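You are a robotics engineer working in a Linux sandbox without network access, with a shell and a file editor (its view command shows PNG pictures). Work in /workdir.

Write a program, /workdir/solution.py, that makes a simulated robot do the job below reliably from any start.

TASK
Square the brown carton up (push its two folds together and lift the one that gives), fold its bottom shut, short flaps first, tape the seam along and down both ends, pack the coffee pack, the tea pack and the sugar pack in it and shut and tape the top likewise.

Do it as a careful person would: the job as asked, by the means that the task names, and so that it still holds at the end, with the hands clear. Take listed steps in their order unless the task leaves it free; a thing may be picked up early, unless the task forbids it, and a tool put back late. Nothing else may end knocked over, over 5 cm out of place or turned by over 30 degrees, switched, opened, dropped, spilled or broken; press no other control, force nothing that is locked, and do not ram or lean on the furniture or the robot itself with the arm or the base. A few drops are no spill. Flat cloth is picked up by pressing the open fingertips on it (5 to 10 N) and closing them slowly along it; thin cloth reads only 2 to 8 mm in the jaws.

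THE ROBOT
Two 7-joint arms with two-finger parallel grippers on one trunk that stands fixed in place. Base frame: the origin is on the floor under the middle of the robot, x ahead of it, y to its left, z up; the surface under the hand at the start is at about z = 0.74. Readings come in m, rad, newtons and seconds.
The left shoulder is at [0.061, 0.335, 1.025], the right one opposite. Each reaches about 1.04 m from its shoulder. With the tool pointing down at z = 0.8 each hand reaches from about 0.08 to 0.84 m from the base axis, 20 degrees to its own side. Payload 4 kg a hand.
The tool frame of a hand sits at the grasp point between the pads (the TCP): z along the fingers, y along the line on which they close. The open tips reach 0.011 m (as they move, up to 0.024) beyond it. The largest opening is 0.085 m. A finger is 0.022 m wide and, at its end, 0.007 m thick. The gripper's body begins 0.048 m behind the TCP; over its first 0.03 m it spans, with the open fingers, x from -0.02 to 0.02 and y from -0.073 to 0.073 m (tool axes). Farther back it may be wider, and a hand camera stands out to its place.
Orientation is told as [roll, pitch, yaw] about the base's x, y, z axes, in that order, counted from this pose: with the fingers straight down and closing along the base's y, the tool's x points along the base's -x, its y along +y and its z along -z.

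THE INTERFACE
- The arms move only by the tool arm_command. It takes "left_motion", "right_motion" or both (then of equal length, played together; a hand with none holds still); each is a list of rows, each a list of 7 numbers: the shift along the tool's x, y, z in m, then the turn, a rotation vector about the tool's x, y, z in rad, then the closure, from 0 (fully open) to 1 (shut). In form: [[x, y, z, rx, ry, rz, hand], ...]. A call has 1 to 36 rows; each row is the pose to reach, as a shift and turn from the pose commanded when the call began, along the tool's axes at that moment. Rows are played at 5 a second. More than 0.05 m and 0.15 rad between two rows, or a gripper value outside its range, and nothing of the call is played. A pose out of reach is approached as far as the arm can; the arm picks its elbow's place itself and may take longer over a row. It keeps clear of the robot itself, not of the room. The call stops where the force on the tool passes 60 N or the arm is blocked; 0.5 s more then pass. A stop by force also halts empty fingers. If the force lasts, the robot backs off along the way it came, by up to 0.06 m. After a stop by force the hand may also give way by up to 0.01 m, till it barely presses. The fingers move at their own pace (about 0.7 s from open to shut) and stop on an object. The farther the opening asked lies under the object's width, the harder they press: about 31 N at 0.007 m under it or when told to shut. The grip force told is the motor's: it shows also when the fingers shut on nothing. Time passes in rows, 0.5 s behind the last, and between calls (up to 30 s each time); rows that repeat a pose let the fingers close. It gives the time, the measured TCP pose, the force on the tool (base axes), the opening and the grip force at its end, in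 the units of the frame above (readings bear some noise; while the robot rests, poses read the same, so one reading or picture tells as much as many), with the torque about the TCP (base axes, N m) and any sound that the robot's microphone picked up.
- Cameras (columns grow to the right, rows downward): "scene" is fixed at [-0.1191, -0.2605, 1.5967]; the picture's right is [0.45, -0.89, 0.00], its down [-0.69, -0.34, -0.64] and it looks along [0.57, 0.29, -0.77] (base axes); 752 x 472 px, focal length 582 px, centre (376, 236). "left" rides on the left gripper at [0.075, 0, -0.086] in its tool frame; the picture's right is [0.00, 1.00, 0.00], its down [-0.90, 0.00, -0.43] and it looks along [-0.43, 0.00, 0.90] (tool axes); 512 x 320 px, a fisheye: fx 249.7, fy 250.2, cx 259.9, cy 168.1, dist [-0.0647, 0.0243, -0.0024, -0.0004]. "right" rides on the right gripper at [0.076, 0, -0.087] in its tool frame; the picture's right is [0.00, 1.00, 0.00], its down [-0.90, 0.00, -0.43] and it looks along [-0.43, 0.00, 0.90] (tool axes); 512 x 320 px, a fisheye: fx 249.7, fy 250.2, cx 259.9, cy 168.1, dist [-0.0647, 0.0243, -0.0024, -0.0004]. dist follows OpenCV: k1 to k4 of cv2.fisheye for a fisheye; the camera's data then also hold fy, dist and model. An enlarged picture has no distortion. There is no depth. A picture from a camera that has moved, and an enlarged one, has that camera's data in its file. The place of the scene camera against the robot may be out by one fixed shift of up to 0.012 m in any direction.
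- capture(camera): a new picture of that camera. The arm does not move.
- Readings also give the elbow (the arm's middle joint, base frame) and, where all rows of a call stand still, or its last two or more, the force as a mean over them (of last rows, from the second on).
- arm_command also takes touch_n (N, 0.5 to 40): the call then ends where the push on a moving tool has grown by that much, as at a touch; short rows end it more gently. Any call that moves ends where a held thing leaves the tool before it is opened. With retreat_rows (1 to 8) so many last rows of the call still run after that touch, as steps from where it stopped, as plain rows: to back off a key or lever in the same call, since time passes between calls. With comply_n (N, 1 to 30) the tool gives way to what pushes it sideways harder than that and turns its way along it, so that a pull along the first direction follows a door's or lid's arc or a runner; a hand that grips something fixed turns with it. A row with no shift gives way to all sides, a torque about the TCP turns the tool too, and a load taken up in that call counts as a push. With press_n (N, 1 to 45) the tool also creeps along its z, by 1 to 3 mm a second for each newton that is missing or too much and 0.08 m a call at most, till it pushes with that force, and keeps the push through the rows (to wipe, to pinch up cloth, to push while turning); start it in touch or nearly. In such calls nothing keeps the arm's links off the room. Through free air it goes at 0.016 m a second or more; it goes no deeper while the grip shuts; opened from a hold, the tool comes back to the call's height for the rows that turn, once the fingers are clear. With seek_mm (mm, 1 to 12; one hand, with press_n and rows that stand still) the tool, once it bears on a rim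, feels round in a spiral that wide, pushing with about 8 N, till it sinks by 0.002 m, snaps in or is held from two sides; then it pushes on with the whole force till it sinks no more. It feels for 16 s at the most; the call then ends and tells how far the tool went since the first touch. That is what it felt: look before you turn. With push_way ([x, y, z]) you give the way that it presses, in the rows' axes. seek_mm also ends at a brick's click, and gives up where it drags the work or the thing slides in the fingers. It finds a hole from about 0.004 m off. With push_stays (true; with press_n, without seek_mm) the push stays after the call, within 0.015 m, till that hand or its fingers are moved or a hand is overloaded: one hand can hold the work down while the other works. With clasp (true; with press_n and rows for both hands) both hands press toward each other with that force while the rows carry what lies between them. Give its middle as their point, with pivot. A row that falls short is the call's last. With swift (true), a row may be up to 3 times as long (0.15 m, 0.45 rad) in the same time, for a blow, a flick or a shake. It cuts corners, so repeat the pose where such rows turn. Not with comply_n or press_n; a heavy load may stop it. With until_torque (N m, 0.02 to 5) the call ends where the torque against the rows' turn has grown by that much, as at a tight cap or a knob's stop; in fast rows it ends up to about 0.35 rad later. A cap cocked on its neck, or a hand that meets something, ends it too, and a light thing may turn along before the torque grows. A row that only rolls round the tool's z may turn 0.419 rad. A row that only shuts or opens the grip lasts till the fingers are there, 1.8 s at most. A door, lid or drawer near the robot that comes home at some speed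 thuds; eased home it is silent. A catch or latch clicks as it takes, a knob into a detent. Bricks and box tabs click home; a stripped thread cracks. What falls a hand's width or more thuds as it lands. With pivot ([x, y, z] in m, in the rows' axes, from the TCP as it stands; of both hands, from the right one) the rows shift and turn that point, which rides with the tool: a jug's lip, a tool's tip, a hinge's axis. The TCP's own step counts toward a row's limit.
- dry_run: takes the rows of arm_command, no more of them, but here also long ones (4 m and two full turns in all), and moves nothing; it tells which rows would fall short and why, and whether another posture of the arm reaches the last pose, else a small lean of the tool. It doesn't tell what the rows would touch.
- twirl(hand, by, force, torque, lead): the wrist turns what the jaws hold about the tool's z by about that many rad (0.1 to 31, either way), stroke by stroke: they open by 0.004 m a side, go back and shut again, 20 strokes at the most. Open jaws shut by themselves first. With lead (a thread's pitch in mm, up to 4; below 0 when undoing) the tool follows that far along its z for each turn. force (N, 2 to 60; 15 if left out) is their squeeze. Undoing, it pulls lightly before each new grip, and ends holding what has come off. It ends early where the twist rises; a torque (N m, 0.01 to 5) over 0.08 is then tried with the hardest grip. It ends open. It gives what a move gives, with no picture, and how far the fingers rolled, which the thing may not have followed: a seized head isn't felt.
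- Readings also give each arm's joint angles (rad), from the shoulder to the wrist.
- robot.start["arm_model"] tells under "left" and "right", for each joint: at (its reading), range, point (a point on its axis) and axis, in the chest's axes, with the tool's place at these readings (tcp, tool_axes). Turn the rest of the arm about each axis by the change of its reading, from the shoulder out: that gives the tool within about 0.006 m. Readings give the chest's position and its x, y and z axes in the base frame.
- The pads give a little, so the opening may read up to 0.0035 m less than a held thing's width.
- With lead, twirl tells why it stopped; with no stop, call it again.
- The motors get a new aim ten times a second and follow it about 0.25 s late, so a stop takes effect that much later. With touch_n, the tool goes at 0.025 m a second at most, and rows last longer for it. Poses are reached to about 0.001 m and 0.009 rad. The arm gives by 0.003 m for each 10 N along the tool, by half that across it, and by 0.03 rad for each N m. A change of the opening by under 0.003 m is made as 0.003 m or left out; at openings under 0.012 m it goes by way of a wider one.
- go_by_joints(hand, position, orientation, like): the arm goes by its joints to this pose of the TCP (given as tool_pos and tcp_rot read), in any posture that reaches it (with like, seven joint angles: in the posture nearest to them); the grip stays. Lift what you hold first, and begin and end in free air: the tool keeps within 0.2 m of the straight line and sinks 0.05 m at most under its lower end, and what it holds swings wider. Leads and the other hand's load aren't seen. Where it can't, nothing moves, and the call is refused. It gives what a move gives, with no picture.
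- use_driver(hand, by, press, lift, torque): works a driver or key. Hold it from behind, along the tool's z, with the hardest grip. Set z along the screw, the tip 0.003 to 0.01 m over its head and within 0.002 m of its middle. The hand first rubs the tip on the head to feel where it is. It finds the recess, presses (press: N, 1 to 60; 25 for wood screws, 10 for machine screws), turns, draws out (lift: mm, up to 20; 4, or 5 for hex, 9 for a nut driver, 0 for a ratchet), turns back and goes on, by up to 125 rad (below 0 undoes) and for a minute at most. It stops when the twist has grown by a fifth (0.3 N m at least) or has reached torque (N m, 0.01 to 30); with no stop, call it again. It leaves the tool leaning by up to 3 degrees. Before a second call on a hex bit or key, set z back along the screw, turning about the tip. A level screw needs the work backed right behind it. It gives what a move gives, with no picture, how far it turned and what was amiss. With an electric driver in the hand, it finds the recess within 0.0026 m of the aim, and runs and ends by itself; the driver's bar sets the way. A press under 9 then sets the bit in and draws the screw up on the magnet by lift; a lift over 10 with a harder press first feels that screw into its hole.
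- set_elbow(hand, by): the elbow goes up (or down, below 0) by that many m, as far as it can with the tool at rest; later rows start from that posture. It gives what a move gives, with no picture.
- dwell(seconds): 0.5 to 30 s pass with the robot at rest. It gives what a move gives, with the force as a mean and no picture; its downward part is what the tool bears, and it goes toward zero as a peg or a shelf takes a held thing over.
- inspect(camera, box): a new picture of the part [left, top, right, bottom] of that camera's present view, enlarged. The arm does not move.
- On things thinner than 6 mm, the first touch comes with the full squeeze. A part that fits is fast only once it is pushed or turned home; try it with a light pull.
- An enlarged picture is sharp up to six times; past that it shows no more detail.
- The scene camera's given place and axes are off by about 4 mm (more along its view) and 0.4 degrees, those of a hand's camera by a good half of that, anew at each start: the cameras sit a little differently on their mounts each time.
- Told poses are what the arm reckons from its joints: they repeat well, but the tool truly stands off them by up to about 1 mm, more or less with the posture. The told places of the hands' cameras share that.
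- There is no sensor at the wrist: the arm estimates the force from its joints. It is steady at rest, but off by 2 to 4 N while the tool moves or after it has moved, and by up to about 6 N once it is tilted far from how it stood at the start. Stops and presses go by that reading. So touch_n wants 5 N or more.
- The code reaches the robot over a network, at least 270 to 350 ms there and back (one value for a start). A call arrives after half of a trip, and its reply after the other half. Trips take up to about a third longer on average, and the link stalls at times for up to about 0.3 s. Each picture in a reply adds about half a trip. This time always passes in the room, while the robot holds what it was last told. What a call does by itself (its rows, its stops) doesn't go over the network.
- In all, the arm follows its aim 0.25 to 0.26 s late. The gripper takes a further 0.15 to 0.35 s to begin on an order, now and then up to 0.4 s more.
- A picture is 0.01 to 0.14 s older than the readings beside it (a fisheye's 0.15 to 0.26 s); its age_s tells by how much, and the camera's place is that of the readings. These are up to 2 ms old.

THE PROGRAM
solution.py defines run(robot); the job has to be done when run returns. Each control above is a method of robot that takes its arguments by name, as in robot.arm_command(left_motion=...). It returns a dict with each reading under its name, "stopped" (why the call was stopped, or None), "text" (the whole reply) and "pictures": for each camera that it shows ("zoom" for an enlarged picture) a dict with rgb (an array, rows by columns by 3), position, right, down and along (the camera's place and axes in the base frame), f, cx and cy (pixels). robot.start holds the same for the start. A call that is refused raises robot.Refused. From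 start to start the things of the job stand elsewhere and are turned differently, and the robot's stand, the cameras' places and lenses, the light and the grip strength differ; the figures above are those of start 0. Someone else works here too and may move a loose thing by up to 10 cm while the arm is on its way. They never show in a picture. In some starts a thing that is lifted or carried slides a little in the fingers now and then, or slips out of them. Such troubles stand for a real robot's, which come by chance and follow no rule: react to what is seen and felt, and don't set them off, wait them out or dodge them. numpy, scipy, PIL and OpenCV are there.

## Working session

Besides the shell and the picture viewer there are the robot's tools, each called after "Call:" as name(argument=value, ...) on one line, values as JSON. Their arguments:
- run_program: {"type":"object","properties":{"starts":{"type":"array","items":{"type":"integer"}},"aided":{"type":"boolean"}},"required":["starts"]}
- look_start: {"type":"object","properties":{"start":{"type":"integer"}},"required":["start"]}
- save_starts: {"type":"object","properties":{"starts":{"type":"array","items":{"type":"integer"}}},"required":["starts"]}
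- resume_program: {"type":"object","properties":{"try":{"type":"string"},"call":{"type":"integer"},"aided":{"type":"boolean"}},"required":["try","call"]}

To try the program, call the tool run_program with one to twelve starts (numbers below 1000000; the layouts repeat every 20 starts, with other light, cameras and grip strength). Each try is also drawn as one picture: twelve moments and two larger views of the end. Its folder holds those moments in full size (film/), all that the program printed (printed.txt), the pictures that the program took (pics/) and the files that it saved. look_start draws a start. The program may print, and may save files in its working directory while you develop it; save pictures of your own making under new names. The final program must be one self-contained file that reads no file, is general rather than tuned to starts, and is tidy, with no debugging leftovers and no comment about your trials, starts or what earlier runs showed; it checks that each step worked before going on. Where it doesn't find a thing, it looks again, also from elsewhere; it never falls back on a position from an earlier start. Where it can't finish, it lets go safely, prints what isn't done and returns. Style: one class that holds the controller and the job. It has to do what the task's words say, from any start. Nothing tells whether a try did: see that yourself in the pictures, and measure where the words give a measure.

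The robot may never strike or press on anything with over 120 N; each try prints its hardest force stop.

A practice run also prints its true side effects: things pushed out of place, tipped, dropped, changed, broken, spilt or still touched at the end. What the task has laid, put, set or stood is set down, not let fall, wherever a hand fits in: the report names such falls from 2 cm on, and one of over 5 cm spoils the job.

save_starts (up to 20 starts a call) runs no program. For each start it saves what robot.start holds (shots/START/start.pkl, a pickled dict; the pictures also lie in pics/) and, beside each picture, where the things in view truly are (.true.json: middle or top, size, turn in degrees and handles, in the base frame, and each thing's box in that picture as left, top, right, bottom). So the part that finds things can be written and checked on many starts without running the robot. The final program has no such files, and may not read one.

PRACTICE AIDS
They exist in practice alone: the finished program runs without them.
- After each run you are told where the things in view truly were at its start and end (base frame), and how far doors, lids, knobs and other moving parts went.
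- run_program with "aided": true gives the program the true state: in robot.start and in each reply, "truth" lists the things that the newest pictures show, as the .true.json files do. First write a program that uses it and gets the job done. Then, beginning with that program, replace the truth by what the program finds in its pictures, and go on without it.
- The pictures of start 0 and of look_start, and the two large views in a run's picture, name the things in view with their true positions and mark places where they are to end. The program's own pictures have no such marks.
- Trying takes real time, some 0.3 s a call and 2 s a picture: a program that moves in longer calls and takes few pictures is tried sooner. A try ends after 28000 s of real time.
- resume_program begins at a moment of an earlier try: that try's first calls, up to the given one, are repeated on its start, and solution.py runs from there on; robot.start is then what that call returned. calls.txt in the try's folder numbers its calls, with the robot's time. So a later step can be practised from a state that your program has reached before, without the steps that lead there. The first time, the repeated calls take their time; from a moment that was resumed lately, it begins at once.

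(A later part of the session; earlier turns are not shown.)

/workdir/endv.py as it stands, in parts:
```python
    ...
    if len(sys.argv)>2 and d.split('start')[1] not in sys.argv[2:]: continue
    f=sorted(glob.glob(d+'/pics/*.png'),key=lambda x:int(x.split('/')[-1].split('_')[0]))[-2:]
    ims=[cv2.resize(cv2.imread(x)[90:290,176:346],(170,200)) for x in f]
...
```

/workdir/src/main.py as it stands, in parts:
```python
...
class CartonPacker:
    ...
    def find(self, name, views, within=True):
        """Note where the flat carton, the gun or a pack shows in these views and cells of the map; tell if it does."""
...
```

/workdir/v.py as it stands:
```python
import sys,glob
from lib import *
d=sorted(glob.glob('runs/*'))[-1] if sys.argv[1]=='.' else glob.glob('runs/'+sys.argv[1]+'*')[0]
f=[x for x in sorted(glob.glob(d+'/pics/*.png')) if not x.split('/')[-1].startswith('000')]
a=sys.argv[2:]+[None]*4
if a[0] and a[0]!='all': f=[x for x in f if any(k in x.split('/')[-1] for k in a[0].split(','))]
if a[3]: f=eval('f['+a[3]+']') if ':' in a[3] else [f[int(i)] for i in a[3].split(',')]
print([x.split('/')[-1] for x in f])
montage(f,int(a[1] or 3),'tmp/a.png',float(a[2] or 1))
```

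View /workdir/tmp/a.png

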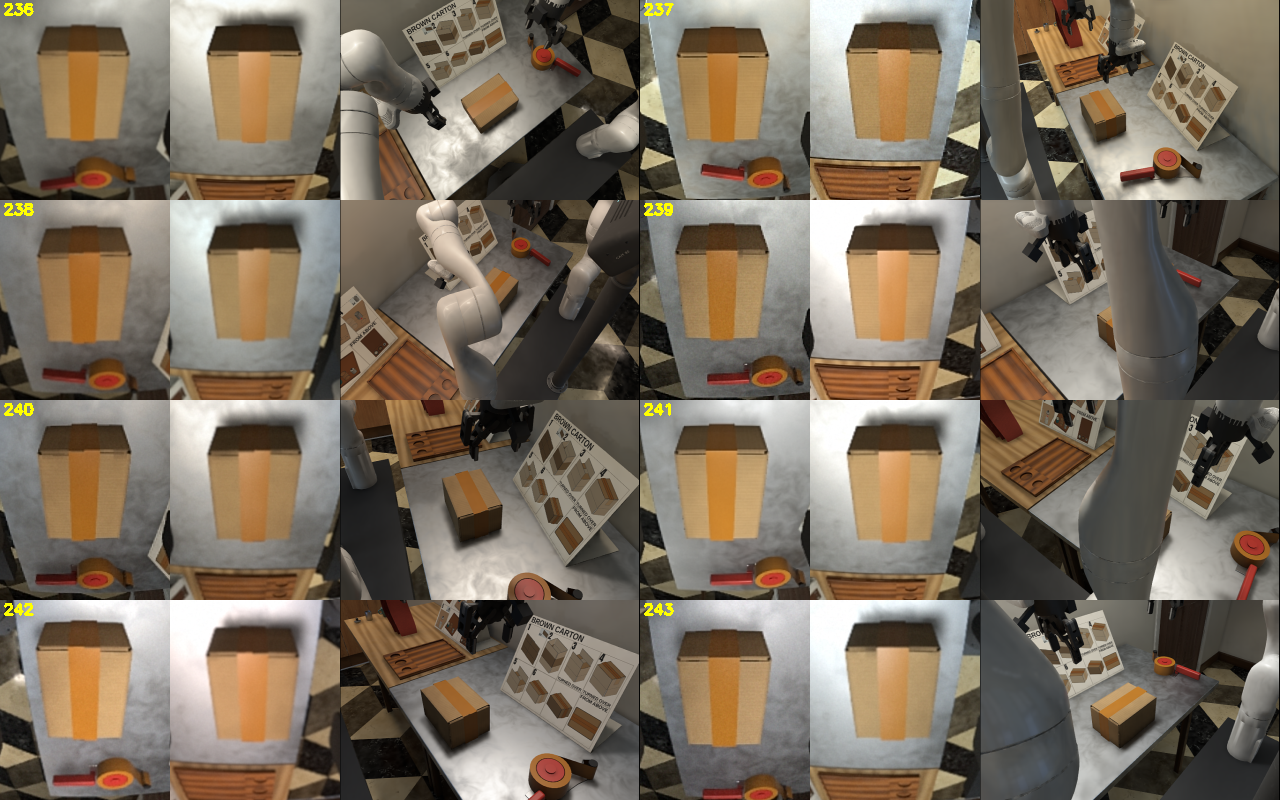

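```bash
cd /workdir && python3 v.py 085_start238 all 8 0.32 "-72:" && grep -n "def \|print" solution.py | sed -n 1,200p | cut -c1-130
```

```text
['229_right.png', '244_left.png', '245_right.png', '248_right.png', '254_right.png', '258_right.png', '261_right.png', '271_right.png', '273_right.png', '278_right.png', '283_left.png', '284_right.png', '299_left.png', '300_right.png', '304_left.png', '305_right.png', '324_left.png', '325_right.png', '329_left.png', '330_right.png', '334_left.png', '335_right.png', '341_left.png', '350_left.png', '355_left.png', '356_right.png', '361_left.png', '362_right.png', '367_left.png', '376_left.png', '382_left.png', '383_right.png', '387_left.png', '388_right.png', '393_left.png', '402_left.png', '407_left.png', '409_right.png', '413_left.png', '414_right.png', '427_left.png', '428_right.png', '434_left.png', '435_right.png', '449_left.png', '450_right.png', '467_left.png', '468_right.png', '472_right.png', '478_right.png', '481_right.png', '484_right.png', '493_right.png', '496_right.png', '501_right.png', '506_left.png', '507_right.png', '521_left.png', '522_right.png', '536_left.png', '537_right.png', '540_right.png', '546_right.png', '549_right.png', '552_right.png', '562_right.png', '565_right.png', '570_right.png', '575_left.png', '576_right.png', '590_left.png', '591_right.png']
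58:def vec(*a):
62:def unit(v):
66:def turn(axis, angle):
73:def rotvec(matrix):
77:def heading(yaw):
81:def wrap(angle, period=np.pi):
85:def on_table(place, offset=(0, 0, 0)):
90:def axes(z, x):
97:def leaning(out, degrees, camera):
102:def tip_at(point, R, opening, edge=0.0):
108:def gun_grip(place, upturned=False):
113:def moved(pose, by):
117:def closure(opening):
123:def cuboid(low, high, step=0.012):
137:def block(length, width, height, floor=0.0, step=0.012):
142:def ring(radius, height):
147:def gun_outline(upturned):
156:def handle_outline(slope, height, on_edge):
164:def tube_outline(degrees):
173:def walls_outline(rim, skew=0.0):
182:def sample(view, image, points):
193:def tint(view, colour, fill=0.0):
203:def agreement(view, image, outline, places, reach):
216:def rating(views, images, outline, place, reach=0.004):
221:def fit(views, images, outline, guess, span, swing):
235:def best_place(views, colour, outline, width, area, swing=np.pi / 2, fill=0.0):
247:def morph(cells, operation, size):
251:def bare_top(views):
261:def patch(place, low, high):
267:def distance_to(cells):
273:def distance_from(place):
278:def lookup(chart, points):
287:    def __init__(self, robot):
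313:    def call(self, control, **args):
318:    def measured(self, hand):
322:    def resync(self, hand):
326:    def opening(self, hand):
329:    def force(self, hand):
332:    def from_shoulder(self, hand, point):
336:    def reach(self, points):
340:    def lean_to_reach(self, hand, point):
345:    def forward(self, hand, q):
356:    def inverse(self, hand, pose, q, rounds):
372:    def posture(self, hand, poses):
391:    def overhead(self, hand, pose, height=CLEAR, reach=0.55):
397:    def rise(self, *hands):
403:    def approach(self, routes):
423:    def follow(self, poses, speed=0.2, spin=0.6, **options):
443:    def play(self, rows, options):
445:        def row(hand, p, R, opening):
468:    def move(self, hand, *poses, **options):
471:    def feel(self, hand, pose, force, **options):
481:    def both(self, poses, **options):
485:    def shift(self, hand, by, **options):
488:    def spread(self, apart, up, **options):
492:    def jaws(self, hand, opening):
495:    def grip(self, hand, width):
502:    def release(self, hand, opening):
506:    def stand_aside(self, hand):
511:    def look(self, hand):
514:    def balanced(self, view):
519:    def look_from(self, x, left, right, lean=0):
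526:    def look_at(self, place):
530:    def sweep(self, x, wider=0.0):
534:    def footprint(self, name, margin=0.0):
547:    def best_stance(self, name, views, area):
552:        area = area & ~self.footprint("gun", 0.03) & (self.reach(GRID) < 0.9)
556:    def find(self, name, views, within=True):
577:    def look_closely(self, hand, name):
588:    def search(self, name):
593:    def find_carton(self, rim, yaw):
595:        def refined(skew):
614:    def carton_shape(self, outlines, guess):
626:    def learn_casts(self, views):
637:    def survey(self):
651:            bare |= self.footprint(name, 0.005 if name == "flat carton" else 0.025)
657:    def choose_spot(self):
659:        beside_gun = GRID[self.footprint("gun")][:, 1].max() + 0.3
669:    def flat_goal(self):
673:    def plan_slide(self):
676:        gap = distance_to(self.tall | self.footprint("gun"))
683:        def cost(path):
690:    def trouble(self, name):
700:    def gap_to_others(self, name):
702:        return distance_to(np.any([self.footprint(other) for other in PACKS if other != name], 0))
704:    def finger_room(self, name):
708:    def parking(self, name):
720:    def make_room(self):
738:    def carton_cells(self):
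744:    def in_carton(self, name):
747:    def flat(self, name):
751:    def headroom(self):
755:    def pack_route(self, name, target, landing, choices):
787:    def strayed(self, name):
795:    def take(self, name, route):
812:    def nudge(self, name):
814:        def pressing(share, up):
836:    def put(self, name, route):
859:    def look_for_fallen(self, name):
869:    def carry(self, name, errand):
881:                print(f"The {name} slipped out of the hand; looking for it.")
885:    def berth(self, name):
892:    def stow(self, name):
907:    def fill(self):
921:    def slide_flat(self):
923:        def pressing(hand, height, path):
939:    def line_up(self):
951:    def open_out(self, place, opened, higher):
956:        def slant(degrees):
959:        def right_fold(angle):
962:        def tips(hand, angle, inward=0.0, up=0.0):
976:        def astride(angle, back=-0.002, opening=0.04):
1023:    def square_up(self):
1041:    def roll_over(self, place, start, end, roll_from, roll_to, last_tilt):
1049:        def pose(hand, where, height, roll, tilt, gap=squeeze):
1056:        def unturned(hand, up=0.0, gap=squeeze):
1059:        def turned(hand, up=0.0, gap=squeeze):
1062:        def lifting(hand):
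1065:        def turning(hand):
1068:        def lowering(hand):
1080:    def clasp(self, poses, line, least, **options):
1090:    def swivel(self, place, rim, yaw, aside=0.0):
1097:        def pose(hand, share, gap, up=0.0):
1102:        def arc(hand):
1115:    def settle(self, rim, yaw):
1124:    def quarter_turn(self, place, rim):
1130:    def sense(self):
1134:    def fold_short(self, place, rim, over):
1136:        def pose(hand, angle):
1149:    def short_flaps_down(self, place, rim):
1160:    def fold_long(self, place, rim, packed):
1164:        def pose(hand, angle, up=0.0):
1170:        def fold(hand):
1173:        def pin(up):
1196:    def shut(self, rim, packed):
1205:    def turn_upright(self):
1223:    def hub_in_hand(self):
1235:    def seated(self, pose):
1241:    def swing(self):
1252:    def make_way(self, handle):
1265:    def lay_gun_over(self, outline, place, slope):
1284:    def search_gun(self):
1286:        def tried(stance):
1288:            place = best_place(views, "red", outline, 0.03, self.bench & ~self.footprint("coffee", 0.03), np.pi)[0]
1302:    def find_gun(self, then):
1314:    def grip_gun(self):
1328:    def turn_gun_over(self):
1332:        def pose(back, height, lean):
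1357:    def gun_slid(self):
1365:    def swing_home(self):
1376:    def lay_gun_down(self):
1385:    def gun_at_home(self):
1389:    def bring_gun_home(self):
1408:    def tape(self, rim, end, misses):
1413:        def hold(up):
1417:        def gun(x, up, y=0.0):
1422:        def roll_to(x):
1429:        def begin_strip():
1438:        def finish_strip():
1446:        def back_out():
1478:    def taped(self, place, rim):
1480:        def redder(view, points):
1491:    def lay_strip(self, rim, end):
1502:                print(f"The hands look for the tape gun, because {reason}.")
1507:    def seal(self, rim):
1525:    def steps(self):
1536:    def let_go(self):
1549:    def run(self):
1555:                print("Done:", steps.pop(0)[0])
1557:            print(f"Stopped, because {reason}. Not done:", "; ".join(name for name, _ in steps))
1561:            print(f"The hands could not be taken clear, because {reason}.")
1564:def run(robot):
```

View /workdir/tmp/a.png

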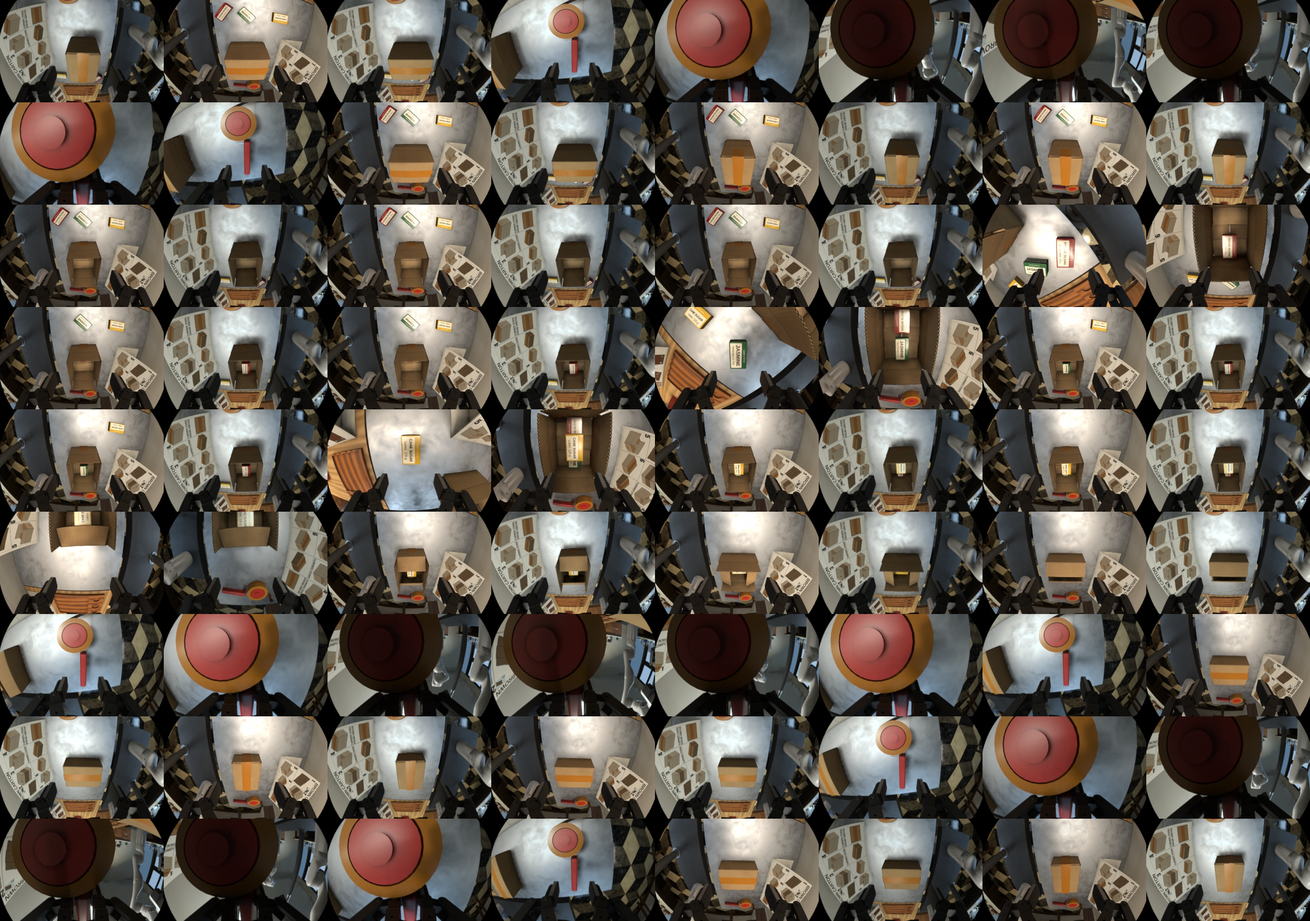

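```bash
cd /workdir && cat > midv.py <<'EOF'
"""midv.py RUN... : for each start the two looks at the taped bottom and the last look into the packed carton"""
import sys,glob,cv2,numpy as np
rows=[]
for d in sorted(sum([glob.glob('runs/'+r+'_start*') for r in sys.argv[1:]],[])):
    f=sorted(glob.glob(d+'/pics/*.png'),key=lambda x:int(x.split('/')[-1].split('_')[0]))
    n=[(int(x.split('/')[-1].split('_')[0]),x.split('_')[-1][:-4],x) for x in f if not x.split('/')[-1].startswith('000')]
    keys={(a,b) for a,b,_ in n}
    kind=['P' if (b=='left' and (a+1,'right') in keys) else 'p' if (b=='right' and (a-1,'left') in keys) else b[0].upper() for a,b,_ in n]
    s=''.join(kind)
    last=s.rfind('PpL'); 
    inside=max(i for i in range(len(s)) if s[i]=='L')
    gun=s.find('RRRR')
    firstpack=s.find('L',gun)
    lastgun=s.rfind('RRR',0,firstpack)+2
    pairs=[i for i in range(lastgun,firstpack) if s[i]=='P']
    i=pairs[1]
    ims=[cv2.resize(cv2.imread(n[k][2])[90:290,176:346],(128,150)) for k in (i,i+1)]
    ims.append(cv2.resize(cv2.imread(n[inside][2])[0:240,140:380],(150,150),interpolation=cv2.INTER_AREA))
    r=np.hstack(ims); cv2.putText(r,d.split('start')[1],(3,14),0,0.5,(0,255,255),2); rows.append(r)
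while len(rows)%3: rows.append(rows[0]*0)
cv2.imwrite('tmp/a.png',np.vstack([np.hstack(rows[i:i+3]) for i in range(0,len(rows),3)]))
EOF
python3 midv.py 084 085
```

```text
Traceback (most recent call last):
  File "/workdir/midv.py", line 16, in <module>
    i=pairs[1]
      ~~~~~^^^
IndexError: list index out of range
```

View /workdir/tmp/a.png

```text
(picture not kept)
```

```bash
cd /workdir && python3 - <<'EOF'
s=open('midv.py').read()
s=s.replace("(a+1,'right') in keys","any((a+k,'right') in keys for k in (1,2,3))").replace("(a-1,'left') in keys","any((a-k,'left') in keys for k in (1,2,3))")
s=s.replace("    i=pairs[1]","    print(d[-3:],s)\n    i=pairs[1]")
open('midv.py','w').write(s)
EOF
python3 midv.py 084 085
```

```text
224 PpPpLLPpPpPpPpPpPpPpPpPpRRRRRRRPpPpPpRRRRRRRPpPpPpPpPpPpLLPpPpLLPpPpLLPpPpPpPpPpPpRRRRRRRPpPpPpRRRRRRRPpPp
225 PpPpLLPpPpPpPpPpPpPpPpPpRRRRRRRPpPpPpRRRRRRRPpPpPpPpPpPpLLLLPpPpLLPpPpLLPpPpPpPpPpPpRRRRRRRPpPpPpRRRRRRRPpPp
226 PpPpLPpPpLLPpPpPpPpPpPpPpPpPpRRRRRRRRPpRRRRRRRPpPpPpRRRRRRPpRRRRRRRPpPpPpPpPpPpLLPpPpLLPpPpLLPpPpLLPpPpLLPpPpPpPpPpPpRRRRRRRRPpPpRRRRPpRRRRRRRPpPpPpRRRRRRPpRRRRRRRPpPp
227 PpPpLLPpPpPpPpPpPpPpPpPpRRRRRRRPpPpPpRRRRRRRPpPpPpPpPpPpLLPpPpLLPpPpLLPpPpPpPpPpPpRRRRRRRPpPpPpRRRRRRRPpPp
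228 PpPpLPpPpLLLLLPpPpPpPpPpPpPpPpPpRRRRRRRPpPpPpRRRRRRRRRRPpRRRRRRRPpPpPpPpPpPpLLPpPpLLPpPpLLPpPpPpPpPpPpRRRRRRRPpPpPpRRRRRRRPpPp
229 PpPpLLLLPpPpPpPpPpPpPpPpPpPpRRRRRRRPpPpPpRRRRRRRPpPpPpPpPpPpLLPpPpLLPpPpLLPpPpPpPpPpPpRRRRRRRPpPpPpRRRRRRRPpPp
230 PpPpPpPpPpPpPpPpPpPpPpPpRRRRRRRPpPpPpRRRRRRRPpPpPpPpPpPpLLPpPpLLPpPpLLPpPpPpPpPpPpRRRRRRRPpPpPpRRRRRRRPpPp
231 PpPpPpPpLLLLLLPpPpPpPpPpPpPpPpPpRRRRRRRPpPpPpRRRRRRRPpPpPpPpPpPpLLPpPpLLPpPpLLPpPpPpPpPpPpRRRRRRRPpPpPpRRRRRRRPpPp
232 PpPpLLLLPpPpPpPpPpPpPpPpPpRRRRRRRPpPpPpRRRRRRRPpPpPpPpPpPpLLPpPpLLPpPpLLPpPpPpPpPpPpRRRRRRRPpPpPpRRRRRRRPpPp
233 PpPpLLPpPpPpPpPpPpPpPpPpRRRRRRRPpPpPpRRRRRRRPpPpPpPpPpPpLLPpPpLLPpPpLLPpPpPpPpPpPpRRRRRRRPpPpPpRRRRRRRPpPp
234 PpPpPpPpPpPpPpPpPpPpPpRRRRRRPpRRRRRRRPpPpPpRRRRRRRRPpRRRRRPpPpPpPpPpRRRRPpPpPpPpPpPpLLPpPpLLPpPpLLPpPpPpPpPpPpRRRRRRRPpPpPpRRRRRRRPpPp
235 PpPpLLPpPpPpPpPpPpPpPpPpRRRRRRRPpPpPpRRRRRRRPpPpPpPpPpPpLLPpPpLLLLPpPpLLPpPpPpPpPpPpRRRRRRRPpPpPpRRRRRRPpRRRRRRRPpPp
236 PpPpPpPpPpPpLLLLPpPpPpPpPpPpPpPpPpRRRRRRPpRRRRRRRPpPpPpRRRRRRRPpPpPpPpPpPpLLPpPpLLPpPpLLPpPpPpPpPpPpRRRRRRRPpPpPpRRRRRRRPpPp
237 PpPpPpPpPpPpLLPpPpPpPpPpPpPpPpPpRRRRRRRPpPpPpRRRRRRRPpPpPpPpPpPpLLPpPpLLPpPpLLPpPpPpPpPpPpRRRRRRRPpPpPpRRRRRRRRPpPpRRRRPpRRRRRRRPpPp
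238 PpPpPpPpPpPpPpPpPpPpPpRRRRRRRPpPpPpRRRRRRRPpPpPpPpPpPpLLPpPpLLPpPpLLPpPpPpPpPpPpRRRRRRRPpPpPpRRRRRRRPpPp
239 PpPpLLLLPpPpPpPpPpPpPpPpPpRRRRRRRPpPpPpRRPpPpPpRRRRPpRRRRRRRRRPpPpRRRRPpPpPpPpPpPpLLPpPpLLPpPpLLPpPpPpPpPpPpRRRRRRPpRRRRRRRPpPpPpRRRRRRRPpPp
240 PpPpLLLLPpPpPpPpPpPpPpPpPpRRRRRRRPpPpPpRRRRRRRPpPpPpPpPpPpLLPpPpLLLLPpPpLLPpPpPpPpPpPpRRRRRRRPpPpPpRRRRRRRPpPp
241 PpPpLLPpPpPpPpPpPpPpPpPpRRRRRRRPpPpPpRRRRRRRPpPpPpPpPpPpLLPpPpLLPpPpLLLLLLLPpPpPpPpPpPpRRRRRRRPpPpPpRRRRRRRPpPp
242 PpPpLLPpPpPpPpPpPpPpPpPpRRRRRRRPpPpPpRRRRRRRPpPpPpPpPpPpLLPpPpLLPpPpLLPpPpPpPpPpPpRRRRRRRPpPpPpRRRRRRRPpPp
243 PpPpLLLLLLPpPpPpPpPpPpPpPpPpRRRRRRRPpPpPpRRRRRRRPpPpPpPpPpPpLLPpPpLLPpPpLLPpPpPpPpPpPpRRRRRRRPpPpPpRRRRRRRPpPp
```

View /workdir/tmp/a.png

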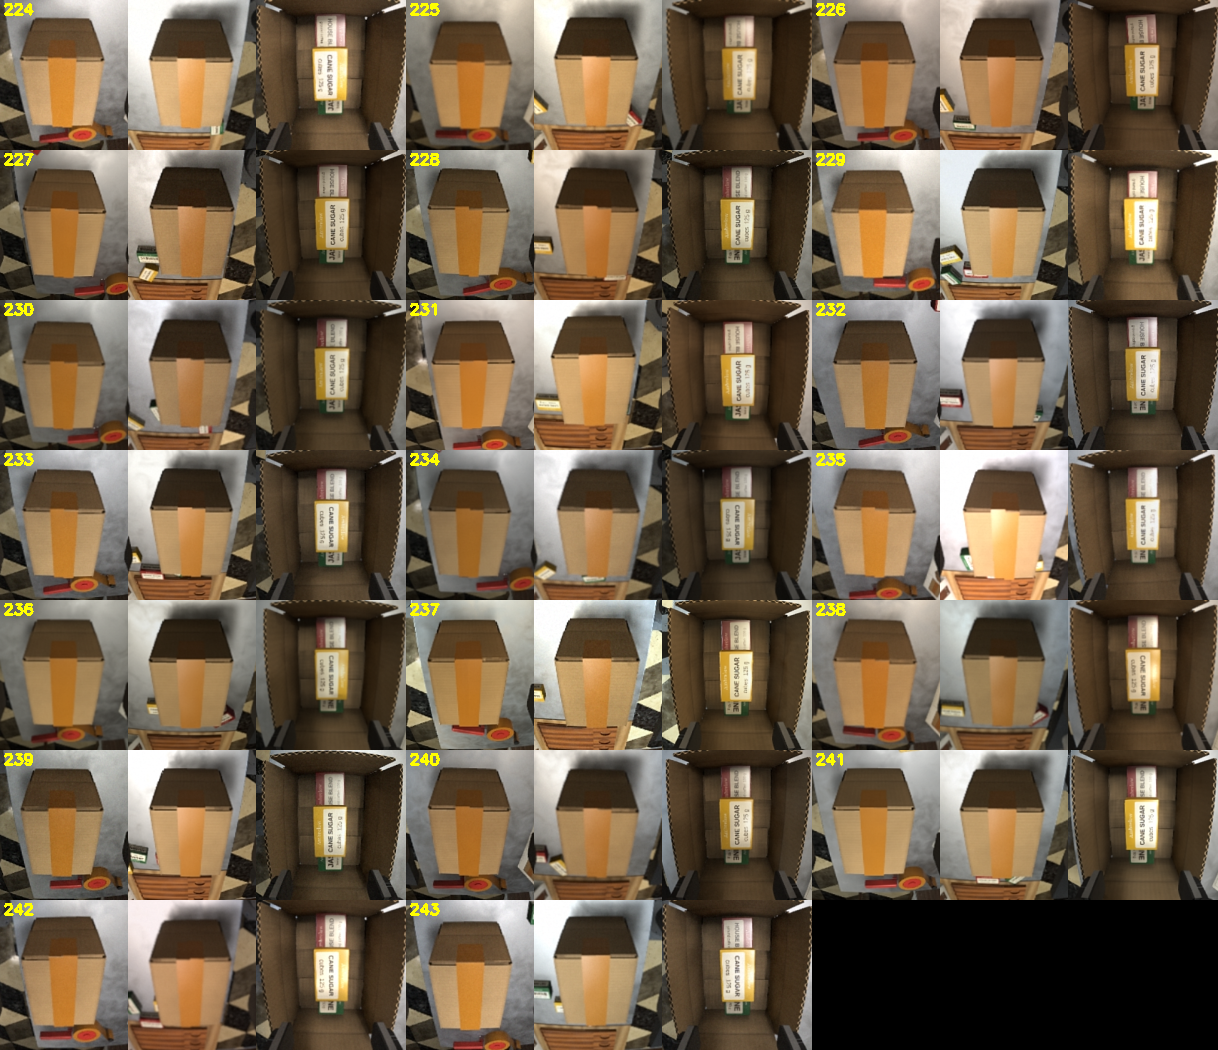

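```bash
cd /workdir && sed -n 1220,1566p solution.py
```

```text
    # ---- the tape gun

    def hub_in_hand(self):
        """Where the hub of the held gun is, in the axes of the hand."""
        view, (p, R), step = self.look("right"), self.measured("right"), 0.0005
        plane = HUB + step * np.dstack([*np.mgrid[-100:100, -100:100], np.zeros((200, 200))])
        red = sample(view, tint(view, "red"), p + plane @ R.T) > 0.5
        rims = cv2.findContours(morph(red, cv2.MORPH_OPEN, 5), cv2.RETR_EXTERNAL, cv2.CHAIN_APPROX_NONE)[0]
        if not rims:
            return np.full(3, np.inf)
        (column, row), radius = cv2.minEnclosingCircle(max(rims, key=cv2.contourArea))
        camera = (view["position"] - p) @ R
        return camera + (plane[0, 0] + step * vec(row, column, 0) - camera) * HUB_RADIUS / (radius * step)

    def seated(self, pose):
        """The hand's pose that puts the gun where it would be at this pose had it not slid in the jaws."""
        pitch = 0.9 * self.slid[2] / HUB[0]
        R = pose[1] @ turn(Y, pitch)
        return pose[0] - (self.slid[0] + pitch * HUB[2]) * R[:, 0], R

    def swing(self):
        """Poses that turn the gun from lying at its home to upright beside the carton, its nose just over the table."""
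        start = gun_grip(self.gun_home)[0]
        end, poses = self.spot + vec(0.02, -0.33, 0), []
        for share, pitch in ((0, 0), (0.25, 3), (0.5, 10), (0.7, 22), (0.85, 38), (0.95, 55), (1, 72), (1, 90)):
            nose = heading(self.gun_home[2] * (1 - share) - share * np.pi / 2)
            R = axes(-Z, nose) @ turn(Y, -rad(pitch))
            height = TABLE + np.interp(pitch, [55, 72], [0.006, 0.02]) - (GUN_CORNERS @ R[2]).min()
            poses.append((vec(*(start + share * (end - start))[:2], height), R))
        return poses

    def make_way(self, handle):
        """Slide the carton away from a point of the gun's handle that is too near to it for the hand to get there."""
        if np.linalg.norm(handle - self.spot) > 0.25:
            return
        place = self.find_carton(self.rim, 0)[0]
        frame = turn(Z, place[2])
        off = ((handle - on_table(place)) @ frame)[:2]
        gaps = abs(off) - (LONG, SHORT)
        if gaps.max() < 0.08:
            away = -frame[:, gaps.argmax()] * np.sign(off[gaps.argmax()]) * (0.09 - gaps.max())
            self.swivel(place, self.rim, place[2], np.clip(on_table(place) + away - self.spot, -0.08, 0.08))
        self.stand_aside("left")

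    def lay_gun_over(self, outline, place, slope):
        """Take a gun that does not lie flat by its handle, draw it clear of the carton and lay it on a side."""
        p, nose = on_table(place, outline[:, 0].mean(0) - 0.005 * Z), heading(place[2])
        R, height = leaning(-nose, 15 - slope / 2, nose), (p[2] - TABLE) * Z
        foot = vec(max(0.47, GRID[self.bench][:, 0].min() + 0.19), self.spot[1] - 0.3, TABLE) - 0.09 * nose
        drawn = foot + height + 0.01 * Z, R
        ways = [(foot + tip @ height + 0.025 * Z, tip @ R) for tip in (turn(nose, rad(50)), turn(nose, rad(-50)))]
        tipped = min(ways, key=lambda pose: self.posture("right", [(p, R), drawn, pose])[1])
        if slope <= 0:
            self.make_way(on_table(place, -0.02 * X))
        self.approach({"right": [(p - 0.15 * R[:, 2], R, 0.07), (p, R), drawn, tipped]})
        self.move("right", (p, R), touch_n=10)
        self.jaws("right", 0.01)
        on_edge = self.opening("right") > HANDLE_WIDTH + 0.005
        self.move("right", (p + 0.01 * Z, R), (vec(p[0], *drawn[0][1:]), R), drawn,
                  tipped if on_edge else (foot + 0.045 * Z, R), spin=0.3, touch_n=20)
        self.jaws("right", 0.05)
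        self.shift("right", -0.1 * self.R["right"][:, 2], speed=0.05)

    def search_gun(self):
        """Look for the gun all over the table, until it is found lying on one of its sides."""
        def tried(stance):
            outline = handle_outline(*stance)
            place = best_place(views, "red", outline, 0.03, self.bench & ~self.footprint("coffee", 0.03), np.pi)[0]
            return rating(views, [tint(view, "red") for view in views], outline, place), outline, place, stance[0]

        for x, wider in 2 * SWEEPS:
            views = self.sweep(x, wider)
            score, outline, place, slope = max(map(tried, GUN_STANCES), key=lambda t: t[0])
            flat = slope <= 0 and (self.find("gun", views) or (score > 1.2 and self.find("gun", self.look_at(place))))
            self.stand_aside("left")
            if flat:
                return
            if score > 1.2:
                self.lay_gun_over(outline, place, slope)
        self.search("gun")

    def find_gun(self, then):
        """Bring the right hand over the gun's handle, where a close look shows it."""
        for _ in range(4):
            expected = self.places["gun"]
            over = self.overhead("right", gun_grip(expected), TABLE + 0.2, 0.67)
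            self.approach({"right": [(*over, 0.05), gun_grip(expected, self.upturned), *then]})
            if not self.look_closely("right", "gun"):
                self.search_gun()
            elif (abs(wrap(self.places["gun"] - expected, 2 * np.pi)) < (0.012, 0.012, 0.15)).all():
                return
        raise Failed("the tape gun could not be reached")

    def grip_gun(self):
        """Close on the handle, as near to the roll as the fingers get down beside it."""
        p, R = gun_grip(self.places["gun"], self.upturned)
        if np.linalg.norm(self.from_shoulder("right", p)) > 0.68:
            R = self.lean_to_reach("right", p) @ R
        self.move("right", (p + 0.1 * Z, R))
        for back in (0, 0.003, 0.006):
            grip = (p - back * R[:, 0], R)
            if not self.move("right", moved(grip, 0.055 * Z), grip, touch_n=12):
                break
        if self.p["right"][2] > p[2] + 0.004 or not self.grip("right", HANDLE_WIDTH):
            raise Slipped("the tape gun is not in the jaws")
        self.seat, self.slid = self.hub_in_hand() - back * X, np.zeros(3)

    def turn_gun_over(self):
        """Lift the upturned gun by its tail, so that it swings down in the jaws, and lay it on its other side."""
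        length, over = 0.275, vec(self.spot[0], self.spot[1] - 0.26, TABLE)

        def pose(back, height, lean):
            return over - back * Y + height * Z, leaning(-Y, lean, -Y)

        p, R = gun_grip(self.places["gun"], True)
        height = 0.33 if p[1] < self.spot[1] - 0.1 else 0.5
        ways = [[(over - 0.07 * Y + height * Z, axes(-Z, heading(yaw))) for yaw in yaws]
                for yaws in np.linspace(self.places["gun"][2], (-np.pi / 2, 3 * np.pi / 2), 5).T]
        turning = min(ways, key=lambda poses: self.posture("right", [(p, R), *poses])[1])
        self.find_gun([*turning, pose(0, 0.3, 50)])
        self.grip_gun()
        self.jaws("right", HANDLE_WIDTH - 0.003)
        self.move("right", (p + 0.25 * Z, R), self.overhead("right", (p, R), TABLE + height), *turning, speed=0.12)
        self.jaws("right", 0.01)
        self.move("right", pose(0.07, 0.33, 0), pose(0, 0.3, 50), speed=0.1, spin=0.5)
        self.feel("right", pose(0, 0.17, 50), 7)
        height = self.p["right"][2] - TABLE
        steep = np.arcsin(min(height / length, 0.99))
        arc = [pose(length * (np.cos(a) - np.cos(steep)), 0.027 + (height - 0.027) * np.sin(a) / np.sin(steep),
                    np.interp(a, [0.2, 0.8], [0, 50])) for a in np.linspace(steep, 0, 9)]
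        self.move("right", *arc[:-1], speed=0.06, spin=0.4)
        self.move("right", arc[-1], touch_n=10)
        self.release("right", 0.05)
        self.shift("right", 0.1 * Z)
        self.search_gun()

    def gun_slid(self):
        """Note how the gun has moved in the jaws, and tell how far; beyond measure if its hub is out of sight."""
        slid = self.hub_in_hand() - self.seat
        if not abs(slid[1]) < 0.01:
            return np.inf
        self.slid = np.clip(slid, -0.02, 0.02)
        return abs(self.slid).max()

    def swing_home(self):
        """Swing the gun from beside the carton to its home; if it has slid far out, feel for the table first."""
        swing = self.swing()
        if self.gun_slid() > FAR_SLID:
            p, R = swing[-1]
            self.move("right", (vec(p[0], p[1], self.p["right"][2]), R), speed=0.1)
            self.feel("right", (p - 0.03 * Z, R), 8)
            self.slid = (self.p["right"][2] - p[2] + 0.02) * X
            swing = [self.seated(pose) for pose in swing]
        self.move("right", *swing[::-1], speed=0.12, spin=0.5)

    def lay_gun_down(self):
        """Set the held gun down at its home, from just above."""
        self.gun_slid()
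        grip = self.seated(gun_grip(self.gun_home))
        self.feel("right", moved(grip, -0.012 * Z), 10)
        self.release("right", 0.05)
        self.move("right", moved(grip, 0.17 * Z))
        self.places["gun"] = self.gun_home

    def gun_at_home(self):
        off = abs(wrap(self.places["gun"] - self.gun_home, 2 * np.pi))
        return not self.upturned and (off < (0.02, 0.02, 0.15)).all()

    def bring_gun_home(self):
        """Find a gun that got away and carry it, low and round the carton, back to where it was."""
        home = gun_grip(self.gun_home)
        self.search_gun()
        for _ in range(5):
            self.make_way(gun_grip(self.places["gun"], self.upturned)[0])
            if self.upturned:
                self.turn_gun_over()
                continue
            self.find_gun([home])
            if self.gun_at_home():
                return
            self.grip_gun()
            p, R = self.p["right"] + 0.02 * Z, self.R["right"]
            clear = vec(max(p[0], 0.36), min(p[1], self.spot[1] - 0.3), p[2])
            self.move("right", (p, R), (clear, R), moved(home, 0.02 * Z), speed=0.15)
            self.lay_gun_down()
        raise Failed("the tape gun could not be put back")

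    def tape(self, rim, end, misses):
        """Lay one strip up the far end wall and along the seam, and note whether it ran unbroken.

        With each miss so far, the roller is pressed harder and the gun may have slid more in the jaws.
        """
        def hold(up):
            """The left fingertips on both long flaps, at the near end of the seam."""
            return tip_at(on_table(place, vec(-0.06, 0, rim + up)), leaning(-X, 25, X), 0.06, -1)

        def gun(x, up, y=0.0):
            """The gun upright, its roller at a point measured from the middle of the seam."""
            R = turn(Z, place[2]) @ axes(Y, -Z)
            return self.seated((on_table(place, vec(x, y, rim + up)) - R @ ROLLER, R))

        def roll_to(x):
            """Roll along the seam under a steady press; tell if the tape held and the roller ran freely."""
            p, R, along = self.p["right"], self.R["right"], heading(place[2])
            ahead = (x - (p + R @ ROLLER - on_table(place)) @ along) * along
            self.move("right", *[(p, R)] * 5, (p + ahead, R), speed=0.03, press_n=press, push_way=(-Z @ R).tolist())
            return "snap" not in self.heard and self.opening("right") < HANDLE_WIDTH + 0.002

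        def begin_strip():
            """Roll up the far wall and over its edge, deeper if the jaws are weak; tell if the tape is being drawn."""
            wall = np.interp(self.now["right_grip_force"], [20, 28], [0.097, 0.102]) - 0.001 * misses
            self.move("left", hold(-0.0055), speed=0.05)
            self.move("right", gun(0.119, -0.062), gun(wall, -0.052), gun(wall, -0.042), speed=0.02)
            self.heard = []
            self.move("right", gun(wall, 0.005), gun(wall, 0.016 + 0.8 * (0.102 - wall)), gun(0.092, 0.012), speed=0.02)
            return "rip" in self.heard and roll_to(0.03)

        def finish_strip():
            """Roll on to the near end as the left hand makes way, then draw the gun off and tip it to cut the tape."""
            self.move("left", hold(0.03), moved(hold(0.12), 0.22 * Y))
            self.strips[end] = roll_to(-0.088) and self.heard.count("rip") >= 6
            p, R = gun(-0.075, 0.09)
            self.move("right", gun(-0.088, 0.03), (p, turn(Y, rad(20)) @ R), speed=0.1)
            self.move("right", gun(-0.05, 0.035, -0.08), gun(-0.03, 0.0, -0.15), swing[-1], speed=0.2)

        def back_out():
            """Take the gun away by the far end, the left hand still on the flaps; low, unless it hangs far out."""
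            self.shift("right", 0.025 * Z, speed=0.05)
            firm = self.gun_slid() < FAR_SLID
            up = self.p["right"][2] - gun(0, 0)[0][2]
            down = low + 0.01 if firm else up
            self.move("right", gun(0.13, up), gun(0.13, down), gun(0.13, down, -0.13), speed=0.1)

        place, swing, self.slid = self.settle(rim, 0), self.swing(), np.zeros(3)
        low, leeway = 0.035 - rim, 0.007 + 0.002 * misses
        self.find_gun([*swing, gun(0.13, low), gun(-0.09, 0.01)])
        if not self.gun_at_home():
            raise Slipped("the tape gun is not at its place")
        self.approach({"left": [hold(0.1), hold(0)]})
        self.grip_gun()
        self.move("left", hold(0.06), hold(-0.0055), speed=0.05)
        if not 3 < self.force("left")[2] < 25:
            raise Failed("the flaps do not lie flat under the hand")
        self.move("right", *swing, speed=0.12, spin=0.5)
        if self.gun_slid() < leeway:
            self.move("right", gun(0.13, low, -0.13), gun(0.13, low), gun(0.13, -0.062), speed=0.12)
            self.call("dwell", seconds=0.5)
            press = float(np.clip(14 + misses / 2 + self.force("right")[2], 8, 22))     # about 10 N on the seam
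            if self.gun_slid() < leeway and begin_strip():
                finish_strip()
            else:
                back_out()
        self.swing_home()
        self.lay_gun_down()
        if not (self.look_closely("right", "gun") and self.gun_at_home()):
            raise Slipped("the tape gun is not at its place")

    def taped(self, place, rim):
        """Whether tape shows all along the seam, and for each hand whether it does on the end wall that it faces."""
        def redder(view, points):
            across = np.array([0, 0.008, -0.008, 0.045, -0.045, 0.052, -0.052])[:, None] * Y
            colour = sample(view, view["colour"], on_table(place, np.array(points)[:, None] + across))
            redness = colour[..., 0] / (colour[..., 1] + 1e-6)
            return redness[:, :3].mean(1) > 1.07 * redness[:, 3:].mean(1)

        seam = np.any([redder(view, [vec(x, 0, rim) for x in np.linspace(-0.08, 0.08, 11)]) for view in self.views], 0)
        ends = {hand: redder(view, [vec(SIDE[hand] * LONG, 0, rim - down) for down in (0.012, 0.022, 0.032)])
                for hand, view in zip(HANDS, self.views)}
        return seam.all(), {hand: end.sum() >= 2 for hand, end in ends.items()}

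    def lay_strip(self, rim, end):
        """Get one whole strip laid from the far end, and the gun back to its home."""
        for misses in range(7):
            try:
                if self.places["gun"] is None:
                    self.bring_gun_home()
                if not self.strips[end]:
                    self.tape(rim, end, misses)
                if self.strips[end]:
                    return
            except Slipped as reason:
                print(f"The hands look for the tape gun, because {reason}.")
                self.release("right", 0.06)
                self.places["gun"] = None
        raise Failed("no unbroken strip of tape could be laid")

    def seal(self, rim):
        """Tape the seam from each end wall in turn, until it is covered and taped down both."""
        self.rim, self.strips = rim, [False, False]
        leaving = "left" if self.sense() > 0 else "right"
        for attempt in range(6):
            end = attempt % 2
            if not self.strips[end]:
                self.lay_strip(rim, end)
            place = self.quarter_turn(self.settle(rim, 0), rim)
            seam, ends = self.taped(place, rim)
            self.strips[end] = ends[leaving] and seam
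            if all(self.strips) and all(ends.values()):
                return
            self.swivel(place, rim, (1 + self.sense()) * np.pi / 2)
        raise Failed("the tape does not cover the seam and both ends")

    # ---- the job

    def steps(self):
        return [("find the things", self.survey),
                ("make room for the carton", self.make_room),
                ("square the carton up", self.square_up),
                ("fold the bottom shut", lambda: self.shut(BOTTOM_RIM, False)),
                ("tape the bottom", lambda: self.seal(BOTTOM_RIM)),
                ("turn the carton upright", self.turn_upright),
                ("pack the coffee, the tea and the sugar", self.fill),
                ("fold the top shut", lambda: self.shut(TOP_RIM, True)),
                ("tape the top", lambda: self.seal(TOP_RIM))]

    def let_go(self):
        """Set down whatever the hands hold and take them out of the way."""
        if self.clasping:
            self.spread(0, -0.12, touch_n=8)
            apart = 0.03 * unit(self.p["left"] - self.p["right"])
            self.both(lambda h: [(self.p[h] + SIDE[h] * apart, self.R[h])], speed=0.04)
        for hand in HANDS:
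            if self.held[hand]:
                upright = axes(-Z, np.cross(Z, self.R[hand][:, 1]))
                self.feel(hand, (vec(*self.p[hand][:2], TABLE + 0.02), upright), 8)
                self.release(hand, self.opening(hand) + 0.012)
        self.rise(*HANDS)

    def run(self):
        """Go through the steps; whatever goes wrong, say what is left and let go."""
        steps = self.steps()
        try:
            while steps:
                steps[0][1]()
                print("Done:", steps.pop(0)[0])
        except Exception as reason:
            print(f"Stopped, because {reason}. Not done:", "; ".join(name for name, _ in steps))
        try:
            self.let_go()
        except Exception as reason:
            print(f"The hands could not be taken clear, because {reason}.")


def run(robot):
    CartonPacker(robot).run()
```

```bash
cd /workdir && head -5 runs/085_start237/calls.txt | cut -c1-250; python3 v.py 085_start237 right 6 0.42 "-26:-6"
```

```text
1 1.3 s arm_command
2 14.2 s go_by_joints
3 27.4 s go_by_joints
4 28.4 s arm_command
5 28.8 s capture
['556_right.png', '571_right.png', '574_right.png', '580_right.png', '583_right.png', '586_right.png', '588_right.png', '590_right.png', '594_right.png', '599_right.png', '606_right.png', '611_right.png', '616_right.png', '620_right.png', '622_right.png', '630_right.png', '637_right.png', '640_right.png', '646_right.png', '649_right.png']
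```

View /workdir/tmp/a.png

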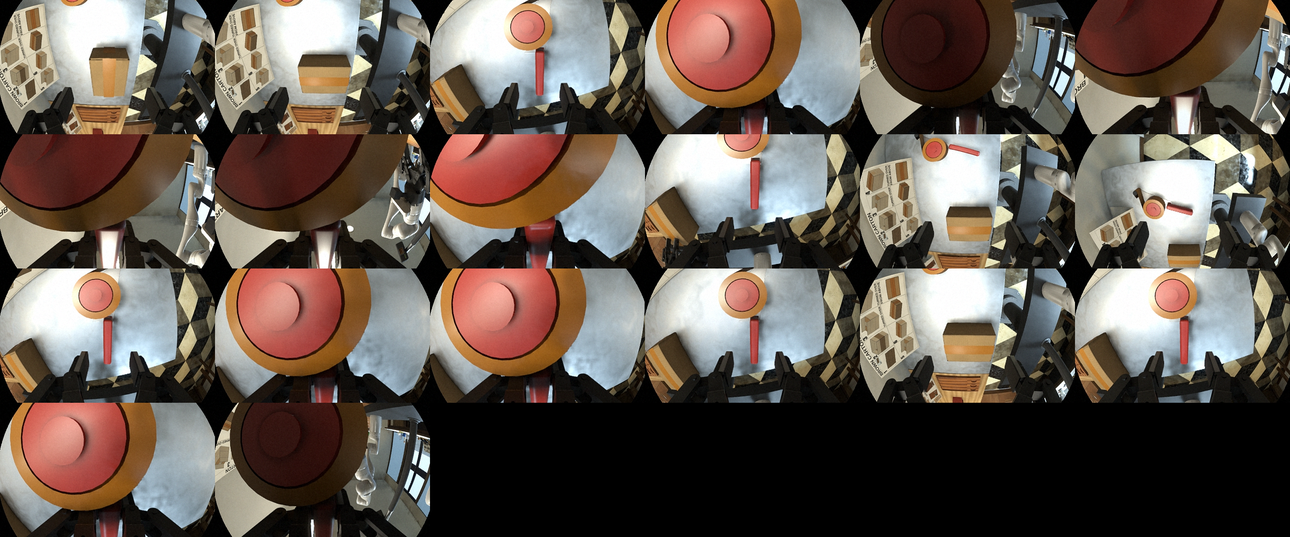

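```bash
cd /workdir && python3 - <<'EOF'
import glob,cv2,numpy as np
def pics(d):
    return sorted(glob.glob(d+'/pics/*_right.png'),key=lambda x:int(x.split('/')[-1].split('_')[0]))
out=[]
for d,sl in (('runs/084_start226',slice(-43,-27)),('runs/085_start239',slice(21,53))):
    f=pics(d)[sl]
    for x in f:
        im=cv2.resize(cv2.imread(x),(160,100),interpolation=cv2.INTER_AREA)
        cv2.putText(im,d[-3:]+':'+x.split('/')[-1][:3],(2,12),0,0.4,(0,255,255),1); out.append(im)
while len(out)%8: out.append(out[0]*0)
cv2.imwrite('tmp/a.png',np.vstack([np.hstack(out[i:i+8]) for i in range(0,len(out),8)]))
EOF
```

```text
(no output)
```

View /workdir/tmp/a.png

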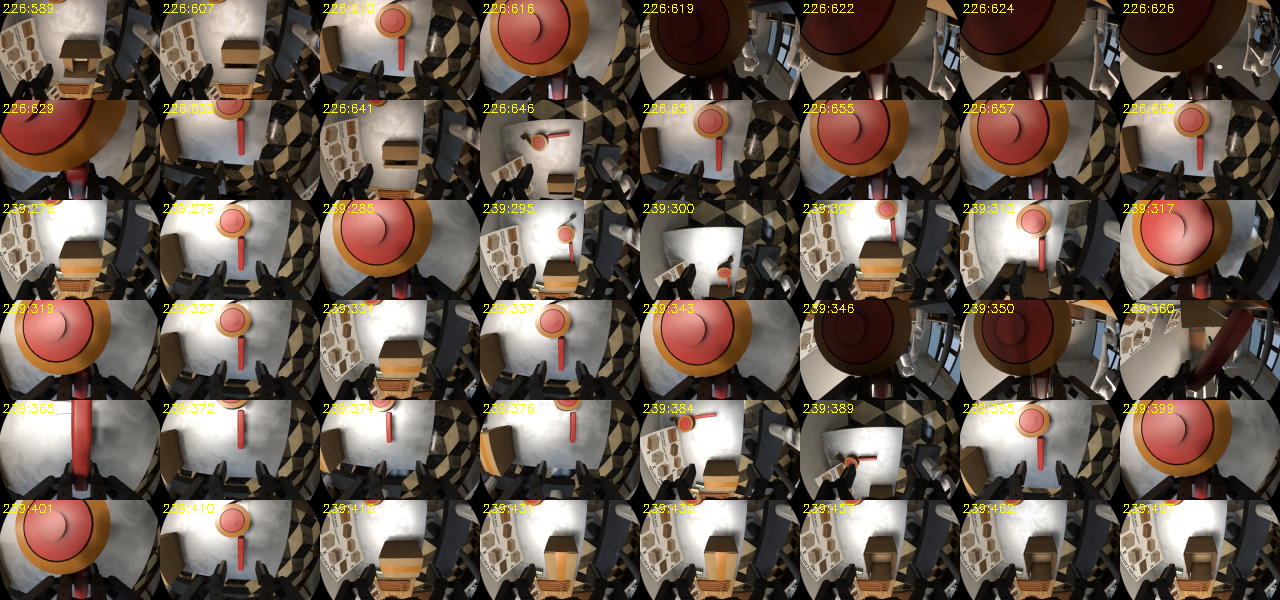

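```bash
cd /workdir && python3 - <<'EOF'
import glob,cv2,numpy as np,re
out=[]
for d in ('runs/084_start225','runs/084_start235','runs/085_start240','runs/085_start241'):
    f=sorted(glob.glob(d+'/pics/*.png'),key=lambda x:int(x.split('/')[-1].split('_')[0]))
    n=[(int(x.split('/')[-1].split('_')[0]),x.split('_')[-1][:-4],x) for x in f if not x.split('/')[-1].startswith('000')]
    keys={(a,b) for a,b,_ in n}
    s=''.join('P' if (b=='left' and any((a+k,'right') in keys for k in (1,2,3))) else 'p' if (b=='right' and any((a-k,'left') in keys for k in (1,2,3))) else b[0].upper() for a,b,_ in n)
    m=[m for m in re.finditer('LLL+',s) if m.start()>s.find('RRRR')][0]
    row=[]
    for a,b,x in n[m.start():m.end()]:
        im=cv2.resize(cv2.imread(x),(184,115),interpolation=cv2.INTER_AREA)
        cv2.putText(im,d[-3:]+':'+str(a),(2,12),0,0.4,(0,255,255),1); row.append(im)
    while len(row)<7: row.append(row[0]*0)
    out.append(np.hstack(row))
cv2.imwrite('tmp/a.png',np.vstack(out))
EOF
ls runs/085_start242/film; python3 - <<'EOF'
import cv2,glob
f=sorted(glob.glob('/workdir/runs/085_start242/film/*'))[-1]
im=cv2.imread(f); print(f,im.shape)
cv2.imwrite('/workdir/tmp/b.png',im)
EOF
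```

```text
00_0s.png
01_65s.png
02_103s.png
03_175s.png
04_257s.png
05_375s.png
06_532s.png
07_743s.png
08_977s.png
09_1207s.png
10_1413s.png
11_1595s.png
/workdir/runs/085_start242/film/11_1595s.png (400, 640, 3)
```

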